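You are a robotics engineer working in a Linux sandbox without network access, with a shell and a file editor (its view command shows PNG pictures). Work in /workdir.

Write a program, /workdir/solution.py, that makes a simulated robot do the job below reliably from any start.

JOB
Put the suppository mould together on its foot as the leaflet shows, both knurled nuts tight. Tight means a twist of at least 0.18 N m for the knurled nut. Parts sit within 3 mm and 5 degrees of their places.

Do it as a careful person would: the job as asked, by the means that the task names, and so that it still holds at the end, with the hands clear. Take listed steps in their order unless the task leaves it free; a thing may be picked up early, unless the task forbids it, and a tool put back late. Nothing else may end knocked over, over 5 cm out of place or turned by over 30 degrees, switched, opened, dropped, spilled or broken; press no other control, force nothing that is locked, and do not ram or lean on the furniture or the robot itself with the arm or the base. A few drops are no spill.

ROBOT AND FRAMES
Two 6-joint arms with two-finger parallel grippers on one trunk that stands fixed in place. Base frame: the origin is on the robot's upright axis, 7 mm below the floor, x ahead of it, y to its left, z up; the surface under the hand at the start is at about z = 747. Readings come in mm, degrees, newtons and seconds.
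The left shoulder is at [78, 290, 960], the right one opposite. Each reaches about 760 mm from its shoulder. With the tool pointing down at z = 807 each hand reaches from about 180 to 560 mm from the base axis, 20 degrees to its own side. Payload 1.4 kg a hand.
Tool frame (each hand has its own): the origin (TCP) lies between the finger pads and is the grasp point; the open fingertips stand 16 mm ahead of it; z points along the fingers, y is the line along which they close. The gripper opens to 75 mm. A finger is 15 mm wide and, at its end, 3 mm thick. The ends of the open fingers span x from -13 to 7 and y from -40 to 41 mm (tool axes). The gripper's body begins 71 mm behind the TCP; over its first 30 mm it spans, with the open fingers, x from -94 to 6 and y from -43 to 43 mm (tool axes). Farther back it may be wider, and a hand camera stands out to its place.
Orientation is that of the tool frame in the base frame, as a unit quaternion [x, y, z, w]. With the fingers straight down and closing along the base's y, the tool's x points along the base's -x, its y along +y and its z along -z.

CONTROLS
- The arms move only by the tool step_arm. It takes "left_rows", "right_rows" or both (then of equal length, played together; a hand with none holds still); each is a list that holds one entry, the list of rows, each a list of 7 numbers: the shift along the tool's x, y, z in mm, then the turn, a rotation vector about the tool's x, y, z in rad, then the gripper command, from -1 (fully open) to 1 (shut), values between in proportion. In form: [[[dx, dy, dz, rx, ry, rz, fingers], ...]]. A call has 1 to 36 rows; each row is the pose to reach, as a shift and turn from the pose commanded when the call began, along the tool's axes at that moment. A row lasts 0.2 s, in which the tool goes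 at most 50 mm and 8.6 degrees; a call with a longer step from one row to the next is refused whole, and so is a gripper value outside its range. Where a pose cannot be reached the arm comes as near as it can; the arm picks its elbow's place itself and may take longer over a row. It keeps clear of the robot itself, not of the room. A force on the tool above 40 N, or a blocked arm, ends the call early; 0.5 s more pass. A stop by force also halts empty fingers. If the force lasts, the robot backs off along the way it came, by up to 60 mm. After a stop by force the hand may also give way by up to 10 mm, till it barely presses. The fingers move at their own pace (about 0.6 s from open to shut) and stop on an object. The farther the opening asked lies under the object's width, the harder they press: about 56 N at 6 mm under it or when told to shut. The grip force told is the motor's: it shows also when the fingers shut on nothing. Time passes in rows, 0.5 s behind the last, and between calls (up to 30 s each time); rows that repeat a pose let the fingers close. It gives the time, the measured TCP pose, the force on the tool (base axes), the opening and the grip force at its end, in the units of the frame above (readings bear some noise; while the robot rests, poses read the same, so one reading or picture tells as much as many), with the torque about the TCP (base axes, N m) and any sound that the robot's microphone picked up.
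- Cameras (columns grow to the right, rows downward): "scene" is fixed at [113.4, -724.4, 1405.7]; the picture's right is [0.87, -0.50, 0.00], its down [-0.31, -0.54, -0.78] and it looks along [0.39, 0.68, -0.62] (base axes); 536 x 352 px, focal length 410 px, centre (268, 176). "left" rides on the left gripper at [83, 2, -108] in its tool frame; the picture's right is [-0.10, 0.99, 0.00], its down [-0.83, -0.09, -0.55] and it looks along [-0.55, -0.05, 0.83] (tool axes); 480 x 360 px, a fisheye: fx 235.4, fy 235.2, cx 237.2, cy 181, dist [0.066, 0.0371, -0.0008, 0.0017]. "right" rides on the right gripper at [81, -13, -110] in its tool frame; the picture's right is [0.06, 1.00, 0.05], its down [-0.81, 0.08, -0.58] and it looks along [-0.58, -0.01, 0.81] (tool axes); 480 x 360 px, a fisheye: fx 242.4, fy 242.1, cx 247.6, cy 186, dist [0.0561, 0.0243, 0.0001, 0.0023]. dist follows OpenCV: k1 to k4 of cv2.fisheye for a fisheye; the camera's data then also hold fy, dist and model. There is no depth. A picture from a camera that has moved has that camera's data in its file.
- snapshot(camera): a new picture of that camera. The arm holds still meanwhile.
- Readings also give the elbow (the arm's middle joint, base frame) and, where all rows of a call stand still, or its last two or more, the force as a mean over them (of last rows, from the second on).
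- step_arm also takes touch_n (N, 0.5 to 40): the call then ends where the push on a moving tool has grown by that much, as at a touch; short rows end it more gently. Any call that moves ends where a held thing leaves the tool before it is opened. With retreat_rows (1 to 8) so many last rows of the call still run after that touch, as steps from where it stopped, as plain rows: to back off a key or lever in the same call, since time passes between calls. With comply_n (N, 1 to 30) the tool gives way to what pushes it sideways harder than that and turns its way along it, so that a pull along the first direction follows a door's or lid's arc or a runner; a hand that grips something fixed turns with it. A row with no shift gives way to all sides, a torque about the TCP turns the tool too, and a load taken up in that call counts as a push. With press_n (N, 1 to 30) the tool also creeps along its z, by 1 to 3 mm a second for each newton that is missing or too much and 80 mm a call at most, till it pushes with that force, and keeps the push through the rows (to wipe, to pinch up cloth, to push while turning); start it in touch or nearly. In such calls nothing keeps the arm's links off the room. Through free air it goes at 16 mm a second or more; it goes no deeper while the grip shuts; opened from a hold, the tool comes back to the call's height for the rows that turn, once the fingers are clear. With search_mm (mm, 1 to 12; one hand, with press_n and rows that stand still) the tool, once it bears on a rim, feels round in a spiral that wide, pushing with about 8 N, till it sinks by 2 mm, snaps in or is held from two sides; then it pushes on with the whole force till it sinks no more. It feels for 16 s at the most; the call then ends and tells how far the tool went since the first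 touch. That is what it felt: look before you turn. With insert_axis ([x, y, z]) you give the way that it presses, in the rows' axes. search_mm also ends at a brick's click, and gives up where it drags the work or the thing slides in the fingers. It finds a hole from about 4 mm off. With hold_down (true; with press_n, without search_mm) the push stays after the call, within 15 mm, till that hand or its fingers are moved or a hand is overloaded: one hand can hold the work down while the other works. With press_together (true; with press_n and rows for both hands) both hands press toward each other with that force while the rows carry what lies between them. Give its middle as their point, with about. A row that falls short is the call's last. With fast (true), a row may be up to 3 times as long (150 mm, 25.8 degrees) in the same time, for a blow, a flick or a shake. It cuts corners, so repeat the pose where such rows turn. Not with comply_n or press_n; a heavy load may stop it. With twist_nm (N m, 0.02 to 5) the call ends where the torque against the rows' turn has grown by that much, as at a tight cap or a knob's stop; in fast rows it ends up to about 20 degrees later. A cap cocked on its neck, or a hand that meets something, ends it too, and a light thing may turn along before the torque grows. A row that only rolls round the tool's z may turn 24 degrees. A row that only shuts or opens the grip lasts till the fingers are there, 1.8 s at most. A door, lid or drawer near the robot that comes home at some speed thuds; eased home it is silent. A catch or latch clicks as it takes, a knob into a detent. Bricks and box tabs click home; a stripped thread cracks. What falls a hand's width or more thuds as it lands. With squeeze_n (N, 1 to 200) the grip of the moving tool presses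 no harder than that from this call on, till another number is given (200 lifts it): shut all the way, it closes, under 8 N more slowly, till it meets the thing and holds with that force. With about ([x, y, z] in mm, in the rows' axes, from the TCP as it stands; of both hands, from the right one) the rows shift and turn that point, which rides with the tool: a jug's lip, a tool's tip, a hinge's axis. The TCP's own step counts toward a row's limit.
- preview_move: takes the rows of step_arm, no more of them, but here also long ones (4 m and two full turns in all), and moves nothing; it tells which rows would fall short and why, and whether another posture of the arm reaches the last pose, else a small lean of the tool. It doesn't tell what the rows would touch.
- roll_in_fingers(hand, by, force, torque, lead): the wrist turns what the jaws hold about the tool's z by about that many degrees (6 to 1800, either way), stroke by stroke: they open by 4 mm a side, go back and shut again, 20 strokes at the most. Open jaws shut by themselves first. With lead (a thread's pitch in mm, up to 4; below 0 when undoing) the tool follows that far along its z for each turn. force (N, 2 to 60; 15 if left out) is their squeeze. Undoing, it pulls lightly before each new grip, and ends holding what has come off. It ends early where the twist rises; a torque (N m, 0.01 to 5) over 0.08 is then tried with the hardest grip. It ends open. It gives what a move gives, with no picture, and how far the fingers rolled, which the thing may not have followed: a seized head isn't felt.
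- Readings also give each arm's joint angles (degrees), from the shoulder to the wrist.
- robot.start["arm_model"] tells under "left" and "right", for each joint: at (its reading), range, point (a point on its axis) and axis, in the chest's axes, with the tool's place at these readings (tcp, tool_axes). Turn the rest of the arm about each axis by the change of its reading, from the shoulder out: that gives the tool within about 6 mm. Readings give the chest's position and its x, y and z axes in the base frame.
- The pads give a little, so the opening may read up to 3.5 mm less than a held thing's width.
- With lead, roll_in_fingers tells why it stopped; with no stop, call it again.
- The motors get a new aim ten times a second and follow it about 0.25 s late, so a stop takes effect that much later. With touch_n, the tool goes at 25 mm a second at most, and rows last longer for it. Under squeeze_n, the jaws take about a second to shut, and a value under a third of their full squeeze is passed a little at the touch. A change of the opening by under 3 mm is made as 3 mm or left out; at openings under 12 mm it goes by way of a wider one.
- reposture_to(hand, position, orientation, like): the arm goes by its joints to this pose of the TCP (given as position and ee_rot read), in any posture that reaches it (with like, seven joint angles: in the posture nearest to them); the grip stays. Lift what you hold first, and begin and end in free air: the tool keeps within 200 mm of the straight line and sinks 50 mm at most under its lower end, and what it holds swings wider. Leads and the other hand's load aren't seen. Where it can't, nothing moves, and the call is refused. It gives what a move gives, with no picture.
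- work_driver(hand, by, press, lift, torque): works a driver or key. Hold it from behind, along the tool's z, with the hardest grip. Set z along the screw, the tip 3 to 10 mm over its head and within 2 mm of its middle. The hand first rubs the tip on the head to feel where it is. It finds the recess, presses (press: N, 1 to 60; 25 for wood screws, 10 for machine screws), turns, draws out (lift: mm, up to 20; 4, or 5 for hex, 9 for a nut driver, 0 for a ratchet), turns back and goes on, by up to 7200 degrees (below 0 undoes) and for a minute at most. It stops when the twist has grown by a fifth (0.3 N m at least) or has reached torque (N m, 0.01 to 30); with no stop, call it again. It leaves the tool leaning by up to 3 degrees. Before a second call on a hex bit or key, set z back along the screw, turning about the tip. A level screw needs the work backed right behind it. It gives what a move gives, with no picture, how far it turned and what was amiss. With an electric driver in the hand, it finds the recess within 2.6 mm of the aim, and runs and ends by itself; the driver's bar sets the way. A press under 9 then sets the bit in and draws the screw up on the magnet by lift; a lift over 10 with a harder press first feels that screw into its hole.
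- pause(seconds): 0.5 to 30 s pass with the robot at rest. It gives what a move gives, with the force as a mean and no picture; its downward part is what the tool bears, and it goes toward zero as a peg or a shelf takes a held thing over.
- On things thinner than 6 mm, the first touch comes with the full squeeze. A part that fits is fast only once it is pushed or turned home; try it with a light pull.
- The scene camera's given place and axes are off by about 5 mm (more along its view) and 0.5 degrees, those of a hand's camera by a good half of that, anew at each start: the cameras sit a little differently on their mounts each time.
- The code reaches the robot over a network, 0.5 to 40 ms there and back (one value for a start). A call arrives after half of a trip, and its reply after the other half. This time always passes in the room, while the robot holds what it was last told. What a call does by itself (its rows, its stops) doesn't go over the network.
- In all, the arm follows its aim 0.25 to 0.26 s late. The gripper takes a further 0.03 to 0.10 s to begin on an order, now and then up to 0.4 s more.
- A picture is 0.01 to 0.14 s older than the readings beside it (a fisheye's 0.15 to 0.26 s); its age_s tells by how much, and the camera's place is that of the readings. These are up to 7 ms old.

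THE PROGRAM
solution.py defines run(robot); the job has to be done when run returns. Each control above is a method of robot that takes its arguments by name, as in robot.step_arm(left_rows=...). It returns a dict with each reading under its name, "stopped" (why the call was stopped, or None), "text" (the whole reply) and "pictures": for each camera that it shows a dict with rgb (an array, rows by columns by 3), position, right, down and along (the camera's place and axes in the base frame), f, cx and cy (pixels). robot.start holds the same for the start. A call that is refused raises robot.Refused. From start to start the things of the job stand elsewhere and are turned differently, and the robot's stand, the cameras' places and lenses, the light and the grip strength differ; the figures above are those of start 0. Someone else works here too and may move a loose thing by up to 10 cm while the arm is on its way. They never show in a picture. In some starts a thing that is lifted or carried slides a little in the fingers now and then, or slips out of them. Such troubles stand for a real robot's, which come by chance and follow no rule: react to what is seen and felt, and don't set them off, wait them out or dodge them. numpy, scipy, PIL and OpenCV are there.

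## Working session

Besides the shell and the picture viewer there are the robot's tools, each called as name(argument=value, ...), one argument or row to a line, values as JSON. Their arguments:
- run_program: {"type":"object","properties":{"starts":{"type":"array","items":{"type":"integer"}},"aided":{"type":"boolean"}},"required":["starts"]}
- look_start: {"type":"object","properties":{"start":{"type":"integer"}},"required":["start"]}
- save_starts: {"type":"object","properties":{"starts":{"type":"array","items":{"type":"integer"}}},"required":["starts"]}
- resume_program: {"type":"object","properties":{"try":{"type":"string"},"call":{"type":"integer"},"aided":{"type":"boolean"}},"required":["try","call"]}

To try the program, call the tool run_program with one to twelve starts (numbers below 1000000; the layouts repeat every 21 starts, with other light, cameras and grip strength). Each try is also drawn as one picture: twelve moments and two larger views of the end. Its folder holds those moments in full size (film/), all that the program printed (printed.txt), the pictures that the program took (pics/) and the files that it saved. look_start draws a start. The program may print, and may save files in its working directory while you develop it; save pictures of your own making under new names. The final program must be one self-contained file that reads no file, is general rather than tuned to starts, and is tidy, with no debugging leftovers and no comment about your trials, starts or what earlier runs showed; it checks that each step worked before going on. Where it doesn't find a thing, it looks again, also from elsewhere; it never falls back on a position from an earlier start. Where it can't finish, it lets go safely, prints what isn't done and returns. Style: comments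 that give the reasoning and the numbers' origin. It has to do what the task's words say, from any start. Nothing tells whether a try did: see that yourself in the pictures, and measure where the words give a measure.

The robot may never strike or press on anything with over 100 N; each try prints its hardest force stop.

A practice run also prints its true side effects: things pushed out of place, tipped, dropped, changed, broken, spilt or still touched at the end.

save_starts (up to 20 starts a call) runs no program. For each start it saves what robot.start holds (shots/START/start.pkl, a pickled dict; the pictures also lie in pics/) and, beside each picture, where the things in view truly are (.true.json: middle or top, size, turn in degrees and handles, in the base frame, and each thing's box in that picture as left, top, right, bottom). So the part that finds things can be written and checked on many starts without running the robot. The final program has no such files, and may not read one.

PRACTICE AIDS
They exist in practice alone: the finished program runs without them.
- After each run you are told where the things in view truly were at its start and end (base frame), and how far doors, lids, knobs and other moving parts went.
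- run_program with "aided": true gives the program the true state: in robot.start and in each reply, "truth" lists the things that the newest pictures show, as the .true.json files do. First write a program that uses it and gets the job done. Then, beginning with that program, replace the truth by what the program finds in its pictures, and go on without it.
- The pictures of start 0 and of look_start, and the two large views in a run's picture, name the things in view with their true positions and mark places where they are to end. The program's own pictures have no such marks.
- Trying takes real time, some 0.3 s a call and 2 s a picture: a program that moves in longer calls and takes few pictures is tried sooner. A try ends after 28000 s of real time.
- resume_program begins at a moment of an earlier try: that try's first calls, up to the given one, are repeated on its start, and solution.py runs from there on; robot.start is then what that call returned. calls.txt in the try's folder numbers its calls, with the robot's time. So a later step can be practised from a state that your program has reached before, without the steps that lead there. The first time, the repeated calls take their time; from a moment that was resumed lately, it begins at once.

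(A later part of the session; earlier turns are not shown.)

```bash
cd /workdir && cat src/g_arms.py src/h_space.py src/i_mover.py
```

```text
# ----------------------------------------------------------------------------------------------
# Driving the arms, in joint angles as the motors read them
# ----------------------------------------------------------------------------------------------

# A few degrees inside the joints' ranges, and short of a straight elbow.
LOWEST, HIGHEST = np.array([-100, -20, 30, -84, 12, -113]), np.array([100, 112, 158, 84, 168, 113])
STIFFNESS = np.array([80, 80, 80, 10, 10, 10])      # N m/rad, from the force readings against the lag
FRICTION = np.array([.3, 1, .5, .55, .5, .5])       # degrees that a command may differ before the joint follows


class Mishap(Exception):
    """A step did not go as planned. The job looks again and goes on from what it finds."""


def leeway(q):
    return -np.inf if q is None else np.minimum(q - LOWEST, HIGHEST - q).min()


def lead(hand, q, force):
    """How far the command has to lie beyond the joints for the tool to exert this force."""
    T = forward(hand, q)
    metres_per_rad = np.degrees([forward(hand, q + d)[:3, 3] - T[:3, 3] for d in np.eye(6) / 1000])
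    return np.degrees(metres_per_rad @ force / STIFFNESS)


def shaken(a, b, size=2.0, rows=6, fade=18):
    """From a to b in so many rows, with a shake that then fades out. Friction alone would leave the
    tool up to a centimetre off its command; after this it is within about half a millimetre."""
    i = np.arange(rows + fade + 1)
    swing = size * ramp(i, rows + fade, rows) * np.cos(2 * np.pi * i / 3)
    return b + np.outer(ramp(i, rows, 0), a - b) + np.outer(swing, FRICTION * [1, 1, -1, 1, 1, 1])


def eased(a, b):
    """A move between two postures that starts and ends gently."""
    t = np.linspace(0, 1, 4 + int(norm(b - a) / 4))[1:]
    return a + np.outer(t * t * (3 - 2 * t), b - a)


class Arms:
    """Rows count from the pose last commanded, which no reading tells, so it is kept here as aim."""

    def __init__(self, robot):
        self.robot, self.reply = robot, robot.start
        self.aim = {hand: self.q(hand) for hand in SIDE}
        self.aim_known = {hand: False for hand in SIDE}
        self.opening = {hand: FULLY_OPEN for hand in SIDE}

    def q(self, hand):
        return joints(hand, reading(self.reply, hand))

    def state(self):
        return {hand: SimpleNamespace(q=self.q(hand), opening=self.reply[hand + "_opening"]) for hand in SIDE}

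    def steps(self, hand, a, b, pace):
        """The way from a to b in steps that step_arm takes (50 mm, 8.6 degrees; more in fast rows)."""
        d = gap(forward(hand, b), forward(hand, a)) / pace
        if norm(d[:3]) < 48 and norm(d[3:]) < np.radians(8.3) and abs(b - a).max() < 9 * pace:
            return [b]
        return self.steps(hand, a, (a + b) / 2, pace) + self.steps(hand, (a + b) / 2, b, pace)

    def play(self, hand, path, **options):
        """Commands these postures one after the other. Gives the reason if the robot stops early."""
        path = np.vstack([self.aim[hand], np.clip(path, LOWEST - 3.5, HIGHEST + 3.5)])
        path = [q for a, b in zip(path, path[1:]) for q in self.steps(hand, a, b, 1 + options.get("fast", 0))]
        fingers = float(1 - 2 * self.opening[hand] / FULLY_OPEN)
        for first in range(0, len(path), 36):
            chunk, back = path[first:first + 36], inv(forward(hand, self.aim[hand]))
            rows = [gap(back @ forward(hand, q), np.eye(4)).tolist() + [fingers] for q in chunk]
            self.reply = self.robot.step_arm(**{hand + "_rows": [rows]}, **options)
            if self.arrived(hand, chunk[-1]):
                continue
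            return self.reply["stopped"]
        return None

    def arrived(self, hand, q):
        """After a stop the robot's command is about where the tool stands."""
        if self.reply["stopped"]:
            q, self.aim_known[hand] = self.q(hand), False
        self.aim[hand] = q
        return not self.reply["stopped"]

    def reposture(self, hand, q):
        """The one absolute move, which also makes the aim known."""
        T, mirror = forward(hand, q), -SIDE[hand]
        like = [mirror * q[0], q[1], 0, q[2], q[3], 90 + mirror * (q[4] - 90), mirror * q[5]]
        self.reply = self.robot.reposture_to(hand=hand, position=T[:3, 3].tolist(), like=[float(a) for a in like],
                                             orientation=Rotation.from_matrix(T[:3, :3]).as_quat().tolist())
        self.aim_known[hand] = self.arrived(hand, q)


# ----------------------------------------------------------------------------------------------
# Room to move in
# ----------------------------------------------------------------------------------------------

CELL = 10
HAND_POINTS = np.vstack(HAND_BODY + HAND_CAMERA)


class Space:
    """Whatever is not of the kit (leaflet, bottle, boxes) is mapped without being recognised: a point
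    is free if some view looks through it onto the mat or a known part, and so is all above it."""

    def __init__(self, world):
        self.world = world
        self.cells = np.moveaxis(np.mgrid[0:1000:CELL, -900:900:CELL, 0:1][..., 0], 0, -1)
        # What has not been seen counts as tall, but not near the shoulders, where the hands start.
        reach = np.min([norm(self.cells[..., :2] - shoulder[:2]) for shoulder in SHOULDER.values()], 0)
        self.heights = np.where(reach < 400, 45.0, 240.0)
        self.field = None

    def carve(self, views):
        world = self.world
        for view in views:
            free = cv2.medianBlur((view.colours["mat"] > 127).astype(np.uint8), 5)
            for part in world.parts:
                hull = world.hull(part) if part.holder == "table" else None
                if hull is not None and (unit(hull - view.eye) @ view.camera[:3, 2] > .1).all():
                    outline = cv2.convexHull(np.round(view.project(hull)).astype(np.int32))
                    cv2.fillConvexPoly(free, outline, 1)
                    cv2.polylines(free, [outline], True, 1, 7)
            free = cv2.erode(free * view.clear, np.ones((3, 3)))
            for height in (130, 80, 45, 20, 0):
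                seen = sample(free, view.project(self.cells + (world.table + height) * Z)) > .5
                self.heights[seen] = np.minimum(self.heights[seen], height)
        x, y, z = self.cells[..., :1], self.cells[..., 1:2], np.arange(0, 400, CELL)
        taken = (z < self.heights[..., None]) | (x < PLATFORM[0]) & (abs(y) < PLATFORM[1]) & (z + world.table < PLATFORM[2])
        self.field = (ndimage.distance_transform_edt(~taken) - .5) * CELL

    def fixed(self, points):
        """The distance of each point from what is not of the kit."""
        cells = (points - self.cells[0, 0] - self.world.table * Z) / CELL
        return ndimage.map_coordinates(self.field, cells.T, order=1, mode="nearest")

    def room(self, points, ignore=(), enough=30.0):
        """The least distance of the points from everything but the table and the ignored parts."""
        world = self.world
        least = min(enough, self.fixed(points).min())
        points = points[points[:, 2] < world.table + 100 + least]
        for part in world.parts:
            if part.holder and part.holder not in SIDE and part not in ignore and least > 0:
                origin = (part if part.holder == "table" else world.foot).T[:2, 3]
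                radius = (part if part.holder == "table" else world.foot).kind.radius
                near = points[norm(points[:, :2] - origin) < radius * world.scale + least]
                if len(near):
                    least = min(least, world.distance(part, near).min())
        return least

    def hand_room(self, T, opening, touched=(), gone=()):
        """The room round a hand and between its fingers. These may be at the table and at the touched parts."""
        body = apply(T, HAND_POINTS)
        least = self.room(body, gone, min(20.0, body[:, 2].min() - self.world.table))
        fingers = finger_points(round(opening))
        return self.room(apply(T, np.vstack([fingers, fingers[::4] * [1, 0, 1]])), [*touched, *gone], least)

    def strain(self, hand, T, opening, touched=(), gone=(), rise=45):
        """How awkward it is to come down to T from so much higher: 0 if easy, infinite if impossible."""
        margin = leeway(self.world.posture(hand, T))
        if margin > 0:
            margin = min(margin, leeway(self.world.posture(hand, shift(rise * Z) @ T)) + 2)
        room = self.hand_room(T, opening, touched, gone) if margin > 0 else 0
        return ramp(margin, 15, 0) + 2 * ramp(room, 14, 2) ** 2 if room > 2 else np.inf


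# ----------------------------------------------------------------------------------------------
# Moving and looking, in true poses
# ----------------------------------------------------------------------------------------------

PARKED = {hand: np.array([35 * side, 4, 100, 74, 90, 0]) for hand, side in SIDE.items()}
DROOP = np.array([0, .25, .1, 0, 0, 0])     # where an empty arm comes to rest beyond its command
# Where each camera looks at the bench from: the wrist's bearing (inward) and distance, the hand's
# turn, the TCP's height and the tool's lean. They keep short of the tall things at the back.
LOOKOUTS = [(10, 300, 0, 930, 10), (50, 340, 0, 930, 10), (45, 450, -90, 950, 8), (15, 450, -90, 950, 8),
            (-15, 420, -80, 975, 0), (-35, 420, 80, 975, 8), (-5, 450, 90, 950, 0), (25, 450, 90, 950, 8)]


def lookout(hand, bearing, distance, turn, height, lean):
    inward = -SIDE[hand]
    R = rz(inward * (bearing + turn)) @ ry(lean) @ DOWN
    wrist = SHOULDER[hand] * [1, 1, 0] + rz(inward * bearing) @ [distance, 0, height + WRIST_TO_TCP[2]]
    return joints(hand, pose(R, wrist + R @ WRIST_TO_TCP))


class Mover:
    def __init__(self, robot):
        self.robot, self.arms = robot, Arms(robot)
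        self.world = World(self.arms)
        self.space = Space(self.world)
        self.trim = {hand: np.zeros(6) for hand in SIDE}
        self.searches = self.setbacks = 0

    def load(self, hand):
        return next((part for part in self.world.parts if part.holder == hand), None)

    # ---- moving ------------------------------------------------------------------------------

    def move(self, hand, path, force=0 * Z, **options):
        """Takes the joints along path while the tool bears its load and exerts force. The last posture
        is repeated, as the next picture will be a quarter of a second old."""
        if self.load(hand):
            force = force + WEIGHTS[self.load(hand).name] * self.world.scale ** 3 * Z
        path = [q + lead(hand, q, force) + self.trim[hand] - DROOP for q in path]
        self.command(hand, path + 2 * path[-1:], **options)

    def command(self, hand, path, **options):
        stopped = self.arms.play(hand, path, **options)
        self.world.follow(self.arms.state())
        if stopped:
            raise Mishap(f"the {hand} arm stopped: {stopped}")

    def posture(self, hand, T):
        q = self.world.posture(hand, T)
        if leeway(q) < -3:
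            raise Mishap(f"the {hand} arm does not reach")
        return q

    def straight(self, hand, T, step=5.0):
        """The postures along a straight line to T, each led by the friction of the joints that move."""
        start = self.world.tool(hand)
        d = gap(T, start)
        rows = 2 + int(max(norm(d[:3]) / step, np.degrees(norm(d[3:])) / 4))
        path = np.array([self.posture(hand, nudged(start, d * t)) for t in np.linspace(0, 1, rows + 1)])
        return path[1:] + .8 * FRICTION * np.tanh(np.diff(path, axis=0) * rows / .15)

    def glide(self, hand, T, step=5.0, force=0 * Z):
        self.move(hand, self.straight(hand, T, step), force)

    def settle(self, hand, T, within=1.0, tries=4, size=2.0):
        """Brings the tool to T in free air, shaking out the friction and trimming off what remains."""
        for _ in range(tries):
            self.move(hand, shaken(self.arms.q(hand), self.posture(hand, T), size))
            d, lag = gap(T, self.world.tool(hand)), self.posture(hand, T) - self.arms.q(hand)
            note("  settle", d[:3], np.degrees(d[3:]), "lag", lag)  #DEV
            if norm(d * [1, 1, .35, 40, 40, 60]) < within:
                return
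            self.trim[hand] += lag * (.4 + .6 * ramp(abs(lag), .15, .4))

    def fingers(self, hand, opening, squeeze=None):
        self.arms.opening[hand] = opening
        self.command(hand, [self.arms.aim[hand]] * 2, **({"squeeze_n": squeeze} if squeeze else {}))
        return self.world.state[hand].opening

    def outline(self, hand):
        """Points of the hand and its load, in the tool frame."""
        part = self.load(hand)
        fingers = [finger_points(round(o)) for o in (self.arms.opening[hand], self.world.state[hand].opening)]
        return np.vstack([HAND_POINTS, *fingers] + ([apply(part.T, part.kind.hull * self.world.scale)] if part else []))

    def route(self, hand, a, b):
        """Postures to pass between a and b: none if the way is free, else higher ones, else nearer ones."""
        world, points = self.world, self.outline(hand)

        def height(q):
            return apply(world.tool(hand, q), points)[:, 2].min() - world.table

        def room(q):
            return self.space.room(apply(world.tool(hand, q), points), enough=min(25.0, height(q)))

        def raised(q, level):
            while height(q) < level and q[1] > LOWEST[1]:
                above = world.posture(hand, shift(8 * Z) @ world.tool(hand, q))
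                q = above if leeway(above) > 0 else np.minimum(q + [0, -1, 0, 1, 0, 0], HIGHEST)
            return q

        def drawn_in(q):
            return np.r_[q[0], PARKED[hand][1:5], q[5]]

        routes = [[a, b]] + [[a, raised(a, level), raised(b, level), b] for level in (60, 95, 125, 160, 195)]
        routes.append(routes[-1][:2] + [drawn_in(a), drawn_in(b)] + routes[-1][2:])
        wanted, rooms = min(22.0, room(a), room(b)) - 1, []
        for stops in routes:
            rooms.append(min(room(q) for u, v in zip(stops, stops[1:]) for q in np.linspace(u, v, 2 + int(norm(v - u) / 2))))
            if rooms[-1] > wanted:
                return stops
        if max(rooms) < min(4.0, wanted):
            raise Mishap(f"no free way for the {hand} arm")
        return routes[np.argmax(np.minimum(rooms, 13))]

    def travel(self, hand, q, opening=None):
        """Goes through free air to a posture. The other arm makes room first."""
        other = "left" if hand == "right" else "right"
        if q is not PARKED[hand] and abs(self.arms.q(other) - PARKED[other]).max() > 8:
            self.travel(other, PARKED[other])
        if not self.arms.aim_known[hand]:
            self.arms.reposture(hand, self.arms.aim[hand])
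        if opening is not None:
            self.arms.opening[hand] = opening
        self.trim[hand] = np.zeros(6)
        stops = self.route(hand, self.arms.q(hand), q)
        self.move(hand, np.vstack([eased(u, v) for u, v in zip(stops, stops[1:])]))

    # ---- looking -----------------------------------------------------------------------------

    def picture(self, hand):
        return self.robot.snapshot(camera=hand)["pictures"][hand]

    def look(self, hand, strict=False):
        """Takes a picture. A part that has left its place is sought in the rest of it."""
        world = self.world
        view = world.view(hand, self.picture(hand))
        keep(self, view)  #DEV
        world.track(view)
        gone = [part for part in view.missed if part.holder == "table" and (strict or world.vacated(view, part))]
        for part in gone:
            world.lose(part)
        world.discover([view], gone)
        record(self, view, gone)  #DEV
        return view

    def vantages(self, point, across=0 * X):
        """Postures, each from another side, in which an empty hand looks aslant at a point from close by."""
        found = []
        for hand, turn in itertools.product(SIDE, range(0, 360, 30)):
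            for lean, distance in itertools.product((0, 20, 40), (60, 110, 170)) if not self.load(hand) else ():
                R = rz(turn) @ ry(-lean) @ DOWN
                T = pose(R, point - distance * R[:, 2])
                cost = self.space.strain(hand, T, 0, rise=0) + abs(lean - 25) / 40 + distance / 50 + 2 * abs(rz(turn)[:, 0] @ across)
                if cost < np.inf:
                    sight = np.linspace(apply(T, self.world.mounts[hand][:3, 3]), point, 12)
                    cost += 3 * (self.space.fixed(sight).min() < 10)
                    found.append((cost, turn, hand, self.world.posture(hand, T)))
        while found:
            _, turn, hand, q = min(found, key=lambda post: post[0])
            yield hand, q
            found = [post for post in found if abs(wrap(post[1] - turn)) > 40]

    def peer(self, hand, q):
        self.travel(hand, q, 0)
        return self.look(hand)

    def survey(self):
        """Looks at the whole bench with both hands, which also calibrates the arms."""
        world, views = self.world, []
        for hand in SIDE:
            world.measure_mount(hand, self.robot.start["pictures"][hand])
        for hand in SIDE:
            self.arms.reposture(hand, PARKED[hand])
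        for hand in SIDE:
            for place in LOOKOUTS:
                self.move(hand, eased(self.arms.q(hand), lookout(hand, *place)))
                if self.arms.opening[hand]:
                    world.measure_mount(hand, self.picture(hand))
                    self.fingers(hand, 0)
                views.append(world.view(hand, self.picture(hand)))
            self.move(hand, eased(self.arms.q(hand), PARKED[hand]))
        world.calibrate(views)
        for view in views:
            world.track(view)
        world.discover(views, world.parts)
        for view in views:
            world.track(view)
        self.space.carve(views)
        world.follow(self.arms.state())

    def seek(self, part):
        """Looks for a lost part: from close to where it was, then from the lookouts, those that face that place
        first. Whatever faintly resembles it gets a close look. No two searches look from quite the same places."""
        world, checked = self.world, []
        note("seek", part.name, part.T[:3, 3])  #DEV
        self.searches += 1
        vary = np.sin(self.searches * np.array([1, 2, 3, 4, 5])) * [8, 10, 10, 0, 0] - [0, 10, 0, 0, 0]
        last = np.r_[part.T[:2, 3], world.table + 20]

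        def aside(post):
            camera = world.tool(*post) @ world.mounts[post[0]]
            return norm(camera[:2, 3] + 80 * camera[:2, 2] - last[:2])

        posts = [(hand, np.clip(lookout(hand, *(place + vary)), LOWEST, HIGHEST)) for hand in SIDE for place in LOOKOUTS]
        posts = [*itertools.islice(self.vantages(last + 40 * Z), 1), *sorted(posts, key=aside)]
        while posts and not part.holder:
            view = self.peer(*posts.pop(0))
            best = max(world.sightings(view, part, .42), key=lambda fit: fit.verdict, default=None)
            note("  sighting", best and (round(best.verdict, 2), best.T[:3, 3], part.kind.way(best.T), round(norm(best.T[:3, 3] - view.eye))))  #DEV
            if not best:
                continue
            spot = apply(best.T, part.kind.middle)
            again = any(norm(spot - other) < 25 for other in checked)
            if best.verdict > .75 - .13 * again:
                world.discover([view], [part], best.verdict - .05)
            elif not again:
                checked.append(spot)
                posts[:0] = itertools.islice(self.vantages(spot), 2)
        return bool(part.holder)
```

```bash
cd /workdir && cat src/j_grips.py src/k_handle.py
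```

```text
# ----------------------------------------------------------------------------------------------
# Planning: which hand takes a part how, where it changes grips, and how far things are drawn near
# ----------------------------------------------------------------------------------------------

FLOAT = 1.5                             # how far the fingertips stay above what a part lies on
# Per kind: the height of the point to hold, the widths along its y and x there (None: too wide),
# the height for the fingertips when it stands upright, and the squeeze.
HANDLES = {**{name: (0, (44, None), FLOAT, 200) for name in PLATES},
           "lid": (20, (11, 30), 12.5, 15),             # thin plastic, by its knob
           "nut": (23, (28.3, 28.3), 17.0, 200),        # by the flange, above the head of the pin beside it
           "guide pin": (44.8, (15.8, None), PIN_SHAFT + 2.5, 200)}
SHAFT_HANDLE = 14.0         # from its tip, where a pin is taken whose head is hemmed in
IN_MOULD = -1               # in place of the number of a way of lying
UPRIGHT_REACH = 450.0       # from a shoulder: the hand can point straight down there at any turn of the wrist
LEANING_REACH = 715.0
PULL = 40.0                 # the length of one pull, after which the thing is looked at again


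@functools.cache
def grips(kind, way, scale):
    """The ways to take a part that lies in that way, or stands in the mould; T is the tool's pose in the part's frame.
    A lean gives reach: up to 41 degrees before the camera is at the table, 30 the other way before the body is."""
    height, widths, lowest, squeeze = HANDLES[kind.name]
    lying = np.eye(4) if way == IN_MOULD else pose(kind.ways[way][:3, :3], kind.ways[way][:3, 3] * scale)
    turns = range(0, 360, 20 if kind.period(lying) == 1 else 90 if widths[1] else 180)
    askew = (kind.period(lying) == 360) * (22 if kind.name == "nut" else 35)    # what lies on its side is also held aslant
    handles = [(height, widths, skew, abs(skew) / 12) for skew in {0, -askew, askew}]
    if kind.name == "guide pin" and askew:
        handles += [(SHAFT_HANDLE, (7.5, None), skew, 3 + abs(skew) / 12) for skew in (0, -25, 25)]
    found = []
    for turn, (height, widths, skew, cost), lean in itertools.product(turns, handles, (0, 10, 20, 30, 36, 41, -15, -30)):
        if height == SHAFT_HANDLE and (turn, lean) == (0, -30):       # the fingers' backs would meet on the head
            continue
        R = rz(turn + skew) @ ry(-lean) @ DOWN
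        # Leaning back, the fingers stand on their heels, and it is there that they reach lowest.
        p = apply(lying, height * scale * Z) - R @ (PAD + bool(askew) * min(lean, 0) / 9 * X)
        p[2] = (lowest * scale if lying[2, 2] > .9 else FLOAT) + max(lean / 60, -lean / 25) - (finger_points(0) @ R[2]).min()
        p[2] -= FLOAT * (height == SHAFT_HANDLE)
        found.append(SimpleNamespace(T=inv(lying) @ pose(R, p), way=way, lean=lean, skew=skew, squeeze=squeeze, cost=cost,
                                     width=scale * widths[1 if widths[1] and turn % 180 else 0]))
    return found


def suits(kind, grip):
    """Whether a part can be fitted from this grip. A nut is turned by the wrist, so it has to be on its axis.
    A pin is held with its tip towards the camera, and as nearly along the fingers as it can be picked up."""
    if kind.name == "nut":
        return angle_between(grip.T[:3, 2], -Z) < 5
    return kind.name != "guide pin" or not grip.cost and grip.T[2, 0] < .1 and angle_between(grip.T[:3, 2], -Z) < 60


def tumbles(kind, way):
    """By how many quarter turns a way of lying is off the usual one."""
    return round(angle(inv(kind.ways[0]) @ kind.ways[way]) / 90)


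def stances(kind, grip, scale):
    """The ways in which a part can be put down from a grip, each with its pose over the table's origin. Leaning
    the hand over from one side to the other turns it by nearly a quarter, and it tips the rest by itself:
    a nut comes back onto its hub from 25 degrees. Being taller, it also lets the hand lean farther."""
    leans, slack = (-42, 50) if kind.name == "nut" else (-30, 41), 30 if kind.name == "guide pin" else 15
    now = max(grip.way, 0)
    for way, lying in enumerate(kind.ways):
        if way == now:
            spins = [0]
        else:
            spins = np.array([90, -90]) - heading(grip.T[:3, 1]) if tumbles(kind, way) < tumbles(kind, now) else []
        for spin in spins:
            tool = lying @ pose(rz(spin)) @ grip.T
            lean = heading(-tool[2, 2::-2])
            excess = lean - np.clip(lean, *leans)
            if abs(excess) < slack and abs(tool[2, 1]) < .2:
                R = (tool @ pose(ry(excess)) @ inv(grip.T))[:3, :3]
                yield way, pose(R, -scale * np.r_[(R @ kind.middle)[:2], (kind.hull @ R[2]).min()])


def reach(points, hands=SIDE):
    """The distance from the nearest of these shoulders."""
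    return np.min([norm(np.asarray(points)[..., :2] - SHOULDER[hand][:2]) for hand in hands], 0)


def by_cost(plans):
    return sorted((plan for plan in plans if plan and plan.cost < np.inf), key=lambda plan: plan.cost)


def cheapest(plans):
    return next(iter(by_cost(plans)), None)


def longest_stroke(holds):
    """Of holds all round a nut, anticlockwise, the one from which the hand can turn it farthest."""
    costs = np.array([hold.cost for hold in holds])
    for i, hold in enumerate(holds):
        onward = list(itertools.takewhile(np.isfinite, np.roll(costs[::-1], i + 1)))
        hold.span = 360 / len(holds) * (len(onward) - 1)
        hold.cost = np.mean(onward) + 400 / hold.span if hold.span >= 100 else np.inf
    return cheapest(holds)


def dragged(kind, T, point, way):
    """Where a thing on the mat ends up when a point of it is moved by way. Friction acts at about 0.6 of a
    plate's half-length, and farther out under the foot, which stands on its corners."""
    spread = (.8 if kind.name == "foot" else .6) * kind.hull[:, 0].max()
    for _ in range(4):
        r = T[:3, :3] @ point * [1, 1, 0]
        turn = (r[0] * way[1] - r[1] * way[0]) / 4 / (spread ** 2 + r @ r)
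        T = shift(way / 4) @ turned_about(rz(np.degrees(turn)), T[:3, 3] + r) @ T
    return T


class Planner:
    def __init__(self, world, space):
        self.world, self.space = world, space
        self.chance, self.whim = np.random.default_rng(0), 0.0      # after a mishap other plans get their turn

    def choices(self, kind, way):
        return itertools.product(SIDE, grips(kind, way, round(self.world.scale, 2)))

    def hold(self, part, T, hand, grip, touched=(), rise=45):
        """The plan to have the hand round a part that is at T, opened less wide where room is short."""
        for spare, doubt in ((18, 0), (9, 1)):
            cost = self.space.strain(hand, T @ grip.T, grip.width + spare, touched, [part], rise) + doubt
            if cost < np.inf:
                break
        cost += abs(grip.lean) / 60 + grip.cost + self.whim * self.chance.random()
        return SimpleNamespace(cost=cost, hand=hand, grip=grip, opening=grip.width + spare, T=T)

    def holds(self, part, T=None):
        if part.holder in SIDE:
            return [SimpleNamespace(cost=0, hand=part.holder, grip=SimpleNamespace(**{**vars(part.grip), "T": inv(part.T)}))]
        T = self.world.frame(part) if T is None else T
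        way, touched = (IN_MOULD, self.world.mould()) if part.holder is self.world.foot else (part.kind.way(T), ())
        return by_cost(self.hold(part, T, hand, grip, touched) for hand, grip in self.choices(part.kind, way))

    def fittings(self, part, place, choices=None):
        """For each grip from which a part can be brought to its place on the foot, the best plan for that."""
        world, found = self.world, []
        rise = max(35.0, (STUD_TOP - place[2]) * world.scale + 25)
        seats = [world.frame(world.foot) @ pose(rz(turn), place * world.scale)
                 for turn in range(0, 360, 20 if part.kind.round else 180)]
        for hand, grip in choices or self.choices(part.kind, 0):
            if suits(part.kind, grip):
                holds = [self.hold(part, T, hand, grip, world.mould(), rise) for T in seats]
                found.append(longest_stroke(holds) if part.name == "nut" else cheapest(holds))
        return by_cost(found)

    def carry(self, part, T, puts):
        """The best plan to take a part at T for one of these puts."""
        takes = [self.hold(part, T, put.hand, put.grip) for put in puts] if part.kind.way(T) == 0 else []
        return cheapest(SimpleNamespace(cost=take.cost + put.cost, take=take, put=put) for take, put in zip(takes, puts))

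    def onward(self, part, way, T, fittings):
        """The best plan to go on from a part that is put down at T: to fit it, or to set it up."""
        kind, T = part.kind, self.world.resting(part.kind, T)
        if way == 0:
            return self.carry(part, T, fittings[:8])
        return cheapest(self.hold(part, T, hand, grip) for hand, grip in self.choices(kind, way)
                        if any(other != way for other, _ in stances(kind, grip, self.world.scale)))

    def relay(self, part, fittings, keep_off=()):
        """The plan to take a part and put it down elsewhere, as nearly in its usual way as can be."""
        moves = [(take, *stance) for take in self.holds(part) for stance in stances(part.kind, take.grip, self.world.scale)]
        for off in range(3):
            best = [move for hand in SIDE for move in
                    [m for m in moves if m[0].hand == hand and tumbles(part.kind, m[1]) == off][:5]]
            if best and (plan := self.deposit(part, best, fittings, keep_off)):
                return plan
        return None

    def deposit(self, part, moves, fittings, keep_off):
        """The best of these moves to a free place from which the work can go on, or failing that to one within easy reach."""
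        world = self.world
        spots = np.mgrid[220:560:20, -700:700:20, 0:1].reshape(3, -1).T + world.table * Z
        crowd = np.vstack([world.hull(p)[::3] for p in world.parts if p.holder and p is not part] + list(keep_off))
        free = np.minimum(norm(spots[:, None, :2] - crowd[:, :2]).min(1), self.space.fixed(spots))
        takes = [take for take, _, _ in moves]
        unease = sum(abs(reach(spots, {plan.hand for plan in plans}) - 380) / 100 for plans in (takes, fittings or takes))
        unease += 2 * ramp(free, 80, 25) + norm(spots - world.middle(part)) / 1000 + 100 * (free < 25)
        unease += 2 * ramp(self.space.fixed(spots), 150, 60)     # what is moved from there can still be taken
        best = None
        for tried in range(40):
            spot = spots[unease.argmin()]
            unease[norm(spots - spot) < 35] = np.inf
            for turn in range(0, 360, 30):
                puts = [self.hold(part, pose(rz(turn), spot) @ stance, take.hand, take.grip) for take, _, stance in moves]
                plan = cheapest(SimpleNamespace(cost=take.cost + put.cost, take=take, put=put, way=way)
                                for (take, way, _), put in zip(moves, puts))
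                if not plan:
                    continue
                hull = world.hull(part, plan.put.T)
                room = min([self.space.room(hull, [part])] + [norm(hull[:, None, :2] - off[:, :2]).min() for off in keep_off])
                if room > 14:
                    onward = fittings and self.onward(part, plan.way, plan.put.T, fittings)
                    plan.cost += 2 * ramp(room, 30, 14) + ramp(self.space.fixed(hull).min(), 110, 30)
                    plan.cost += onward.cost if onward else 10 * bool(fittings) + tried / 10
                    best = cheapest([best, plan])
            if best and best.cost < best.take.cost + 1 + tried / 5:
                break
        return best

    def hindrance(self, plans, part=None):
        """A loose part, other than this one, without which plans() would find something."""
        for other in self.world.parts:
            if other.holder == "table" and other.name in HANDLES and other is not part:
                other.holder = None
                freed = plans()
                other.holder = "table"
                if freed and self.holds(other):
                    return other
        return None

    def shut_in(self):
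        """A small part that can be taken now, but hardly once the plates are on the foot."""
        world = self.world
        plates = [(plate, plate.holder, plate.T) for name in PLATES for plate in world.named(name)]
        loose = [part for part in world.parts if part.holder == "table" and part.name in HANDLES.keys() - PLATES.keys()]
        for (plate, _, _), z in zip(plates, PLATE_LEVELS):
            plate.holder, plate.T = world.foot, shift(z * world.scale * Z)
        later = [min((hold.cost for hold in self.holds(part)), default=np.inf) for part in loose]
        for plate, holder, T in plates:
            plate.holder, plate.T = holder, T
        return next((part for part, cost in zip(loose, later)
                     if cost > 2 and any(hold.cost < cost - .5 for hold in self.holds(part))), None)

    # ---- dragging ----------------------------------------------------------------------------

    def pulls(self, part, T):
        """The points by which a thing can be moved, each with a way: the foot by a stud in any direction,
        a plate by pushing square on a long side."""
        scale = self.world.scale
        if part is self.world.foot:
            return [(scale * np.array([x, 0, 40]), PULL * rz(turn)[:, 0]) for x in (-STUD_X, STUD_X) for turn in range(0, 360, 30)]
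        return [(scale * np.array([x, 22 * side, PLATES[part.name]]), -PULL * side * T[:3, 1])
                for x in (-75, -40, 0, 40, 75) for side in (-1, 1)]

    def grapple(self, part, point, way):
        """The best plan for one pull: the stud deep between the fingers, or the shut fingertips behind the plate."""
        world, plans = self.world, []
        at = apply(world.frame(part), point)
        for hand, lean, turn in itertools.product(SIDE, (0, 15, 28, 36, 42, 47, 52), (0, -15, 15, -30, 30, -50, 50, -85, 85)):
            if reach(at, [hand]) > LEANING_REACH:
                continue
            outward = rz(180 if at[0] < PLATFORM[0] + 70 else heading(at - SHOULDER[hand]))    # or in under the platform's edge
            if part is world.foot:
                R, opening, run_up = outward @ rz(turn) @ ry(-lean) @ DOWN, 26, 0
                T = pose(R, at + 4 * R[:, 0])
            else:
                R, opening, run_up = outward @ ry(-lean) @ DOWN @ rz(turn), 0, 3
                T = pose(R, at - R @ FINGERTIP - 6 * Z - run_up * unit(way))
                while run_up < 40 and world.distance(part, apply(T, finger_points(0))).min() < 2.5:
                    T, run_up = shift(-unit(way)) @ T, run_up + 1
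            cost = self.space.strain(hand, T, opening, [part]) + lean / 60 + run_up / 20 + self.whim * self.chance.random()
            if cost < np.inf and run_up < 40:
                cost += self.space.strain(hand, shift(way + run_up * unit(way)) @ T, opening, gone=[part])
                plans.append(SimpleNamespace(cost=cost, hand=hand, T=inv(world.frame(part)) @ T, opening=opening,
                                             point=point, way=way, run_up=run_up))
        return cheapest(plans)

    def shortfall(self, part, T):
        """By about how many mm a thing at T is too far away to be worked on."""
        if part is self.world.foot:
            return np.maximum(reach(apply(T, np.outer([-1, 0, 1], STUD_X * self.world.scale * X))) - UPRIGHT_REACH, 0) @ [1, .3, 1]
        tools = [(hand, T @ grip.T) for hand, grip in self.choices(part.kind, 0) if grip.lean in (0, 30)]
        return max(0, min(reach(apply(U, -WRIST_TO_TCP), [hand]) - WRIST * U[:2, 2] @ unit(U[:2, 3] - SHOULDER[hand][:2])
                          for hand, U in tools) - UPRIGHT_REACH - WRIST_TO_TCP[0])

    def drag(self, part):
        """A* search for the pulls that bring a thing within reach. Gives the first pull, with the loose
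        parts that have to be moved out of the way and the ground that all the pulls will sweep."""
        world = self.world
        others = [p for p in world.parts if p.holder == "table" and p is not part]
        hulls = [world.hull(p) for p in others]
        crowd, firsts = np.vstack(hulls), np.cumsum([0] + [len(hull) for hull in hulls[:-1]])
        half = part.kind.hull.max(0)[:2] * world.scale
        movable = functools.cache(lambda p: p.name in HANDLES and bool(self.holds(p)))

        def gaps(T):
            return np.minimum.reduceat(norm(np.maximum(abs(apply(inv(T), crowd)[:, :2]) - half, 0)), firsts)

        start, count, done = world.frame(part), itertools.count(), set()
        least, least_fixed = np.clip(gaps(start) - 1, 5, 14), min(self.space.fixed(world.hull(part)).min() - 1, 14)
        queue = [(0, next(count), 0, [start], None, frozenset())]
        while queue and len(done) < 2500:
            _, _, cost, poses, first, cleared = heapq.heappop(queue)
            T = poses[-1]
            key = (*np.round(T[:2, 3] / 12), round(heading(T[:3, 0]) / 7))
            if key in done:
                continue
            done.add(key)
            if first and self.shortfall(part, T) == 0 and (part is world.foot or self.holds(part, T)):
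                first.cleared, first.swept = cleared, np.vstack([world.hull(part, U)[::3] for U in poses])
                return first
            for point, way in self.pulls(part, T):
                U = dragged(part.kind, T, point, way)
                hit = {p for p, near in zip(others, gaps(U) < least) if near} - cleared
                if reach(apply(T, point)) > LEANING_REACH or not all(map(movable, hit)):
                    continue
                pull = first or self.grapple(part, point, way)
                if pull and self.space.fixed(world.hull(part, U)).min() > least_fixed:
                    total = cost + 1 + len(hit) + (0 if first else pull.cost / 5)
                    ahead = self.shortfall(part, U) / (1.2 * PULL) + (part is world.foot) * ramp(angle(inv(start) @ U), 25, 45)
                    heapq.heappush(queue, (total + ahead, next(count), total, poses + [U], pull, cleared | hit))
        return None


# ----------------------------------------------------------------------------------------------
# Handling parts on the table
# ----------------------------------------------------------------------------------------------

class Handler(Mover):
    def behold(self, hand, part):
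        """Makes sure that a part is where it should be. After setbacks a poorer sight of it will do."""
        view = self.look(hand)
        if part in view.missed and (part in view.seen or not part.holder):
            raise Mishap(f"the {part.name} has been moved")
        if part not in view.seen and (view.missed[part].verdict if part in view.missed else .45) < .56 - .04 * min(self.setbacks, 4):
            raise Mishap(f"the {part.name} is not where it was")
        return view

    def reach_for(self, hand, part, T, opening):
        """Brings the open hand to the pose T in the part's frame, looking twice on the way down."""
        world = self.world
        self.travel(hand, self.posture(hand, shift(45 * Z) @ world.frame(part) @ T), opening)
        world.unsettle(part, 1.0, 1.0)
        self.behold(hand, part)
        self.settle(hand, shift(25 * Z) @ world.frame(part) @ T, within=2.5)
        self.behold(hand, part)
        self.glide(hand, shift(3 * Z) @ world.frame(part) @ T)
        self.settle(hand, world.frame(part) @ T, within=1.2, tries=3, size=1.5)
        if norm(gap(world.frame(part) @ T, world.tool(hand))[:3]) > 6:
            raise Mishap(f"the hand does not get down to the {part.name}")

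    def lift(self, hand, height=45):
        self.glide(hand, shift(height * Z) @ self.world.tool(hand))

    def grasp(self, hand, part, grip):
        opening = self.fingers(hand, 0, grip.squeeze)
        note("  shut", opening, grip.width)  #DEV
        if not -5 < opening - grip.width < 3 + abs(grip.skew) / 8:
            raise Mishap(f"the {part.name} is not between the fingers")

    def release(self, hand, opening):
        """Lets go. The joints are commanded to where they are, or the hand would spring away."""
        self.trim[hand] = np.zeros(6)
        self.command(hand, [self.arms.q(hand) - DROOP])
        self.fingers(hand, min(opening, FULLY_OPEN))

    def take(self, part, take):
        world, hand, grip = self.world, take.hand, take.grip
        note("pick", hand, part.name, grip.lean, grip.skew, "way", grip.way)  #DEV
        self.reach_for(hand, part, grip.T, take.opening)
        self.grasp(hand, part, grip)
        world.unsettle(part, 1.0, 2.0 + abs(grip.skew) / 2)
        self.look(hand)
        # The pads centre the part and square it up; where it sits between them was just seen.
        d = gap(inv(world.tool(hand)) @ world.frame(part), inv(grip.T))
        note("  in hand", d[:3], np.degrees(d[3:]))  #DEV
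        held = nudged(inv(grip.T), d if grip.skew else d * [1, 0, 1, 0, 1, 0])
        world.put(part, hand, world.tool(hand) @ held, [.6, .3, .6], [.5, 1.0, .3], PAD)
        part.grip = grip

    def pick(self, part, take):
        """Takes a part and lifts it, off the studs if need be."""
        world = self.world
        top = world.frame(world.foot)[2, 3] + STUD_TOP * world.scale * (part.holder is world.foot)
        self.take(part, take)
        self.lift(take.hand, max(45, top + 25 - world.hull(part)[:, 2].min()))
        self.look(take.hand)

    def lower(self, part, T, push=0.0, size=2.0):
        """Lowers a held part to T with a fading shake and bears down on it. Where nothing holds it up, it sinks
        some 4 mm more for each newton; the push is scaled to the posture to keep it so. Gives how far above T it ends."""
        hand = part.holder
        q = self.posture(hand, T @ inv(part.T))
        give = (forward(hand, q + lead(hand, q, Z)) - forward(hand, q))[2, 3]
        self.move(hand, shaken(self.arms.q(hand), q, size), -push * np.clip(3.5 / give, .5 if part.kind.round else 1, 2.5) * Z)
        d = gap(self.world.frame(part), T)
        note("  lower", d[:3], np.degrees(d[3:]), self.arms.reply[hand + "_ft_force"], give)  #DEV
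        return d[2]

    def set_down(self, part, put):
        world, hand = self.world, put.hand
        note("set down", part.name, put.T[:3, 3])  #DEV
        tool = put.T @ put.grip.T
        self.travel(hand, self.posture(hand, shift(45 * Z) @ tool))
        self.look(hand)
        if angle(part.T @ put.grip.T) > 6 + abs(put.grip.skew):
            raise Mishap(f"the {part.name} has turned in the fingers")
        T = tool @ part.T
        T = shift((world.table - world.hull(part, T)[:, 2].min()) * Z) @ T
        self.glide(hand, shift(10 * Z) @ T @ inv(part.T))
        self.lower(part, T, 1.0, 1.2)
        self.release(hand, put.opening)
        world.lay(part, world.frame(part), 1.5, 4)
        self.lift(hand)
        self.behold(hand, part)

    def haul(self, hand, way, force):
        """Drags what the hand has hold of by the vector way. The arm is so soft that it has to lead by
        centimetres, so the pull is adjusted stage by stage to how far it has stayed behind."""
        start, stages = self.world.tool(hand), 1 + int(norm(way) / 14)
        self.trim[hand] = np.zeros(6)
        for stage in range(1, stages + 7):
            goal = shift(way * min(stage / stages, 1)) @ start
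            self.move(hand, shaken(self.arms.q(hand), self.posture(hand, goal), 1.0, 3, 6), force)
            lag = gap(goal, self.world.tool(hand))[:3]
            note("  haul", force, lag)  #DEV
            if stage >= stages and lag @ unit(way) < 6:
                break
            force = force + .1 * np.clip(lag, -15, 15) * [1, 1, 0]
        return gap(self.world.tool(hand), start)[:3] * [1, 1, 0]

    def pull(self, part, plan):
        world, hand = self.world, plan.hand
        note("pull", hand, part.name, plan.point, plan.way, "lean", angle_between(plan.T[:3, 2], -Z), plan.run_up)  #DEV
        self.reach_for(hand, part, plan.T, plan.opening)
        if part is world.foot and not 4 < self.fingers(hand, 0, 200) < 11:
            raise Mishap("the stud is not between the fingers")
        # The foot takes about 10 N lengthwise and half that when one end swings; a fingertip has to bear down on a plate.
        T, along = world.frame(part), unit(plan.way)
        force = (5 + 4 * (along @ T[:3, 0]) ** 2) * along - Z if part is world.foot else 3 * along - 2.5 * Z
        moved = self.haul(hand, plan.way + plan.run_up * along, force) - plan.run_up * along
        world.lay(part, dragged(part.kind, T, plan.point, moved), 3 + plan.run_up / 3, 1)
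        world.doubt(part, 0, [0, 0, 6], apply(part.T, plan.point))
        T = world.frame(part)  #DEV
        self.release(hand, plan.opening)
        self.lift(hand)
        self.behold(hand, part)
        note("  moved", moved, "surprise", gap(world.frame(part), T)[[0, 1, 5]] * [1, 1, 57])  #DEV
```

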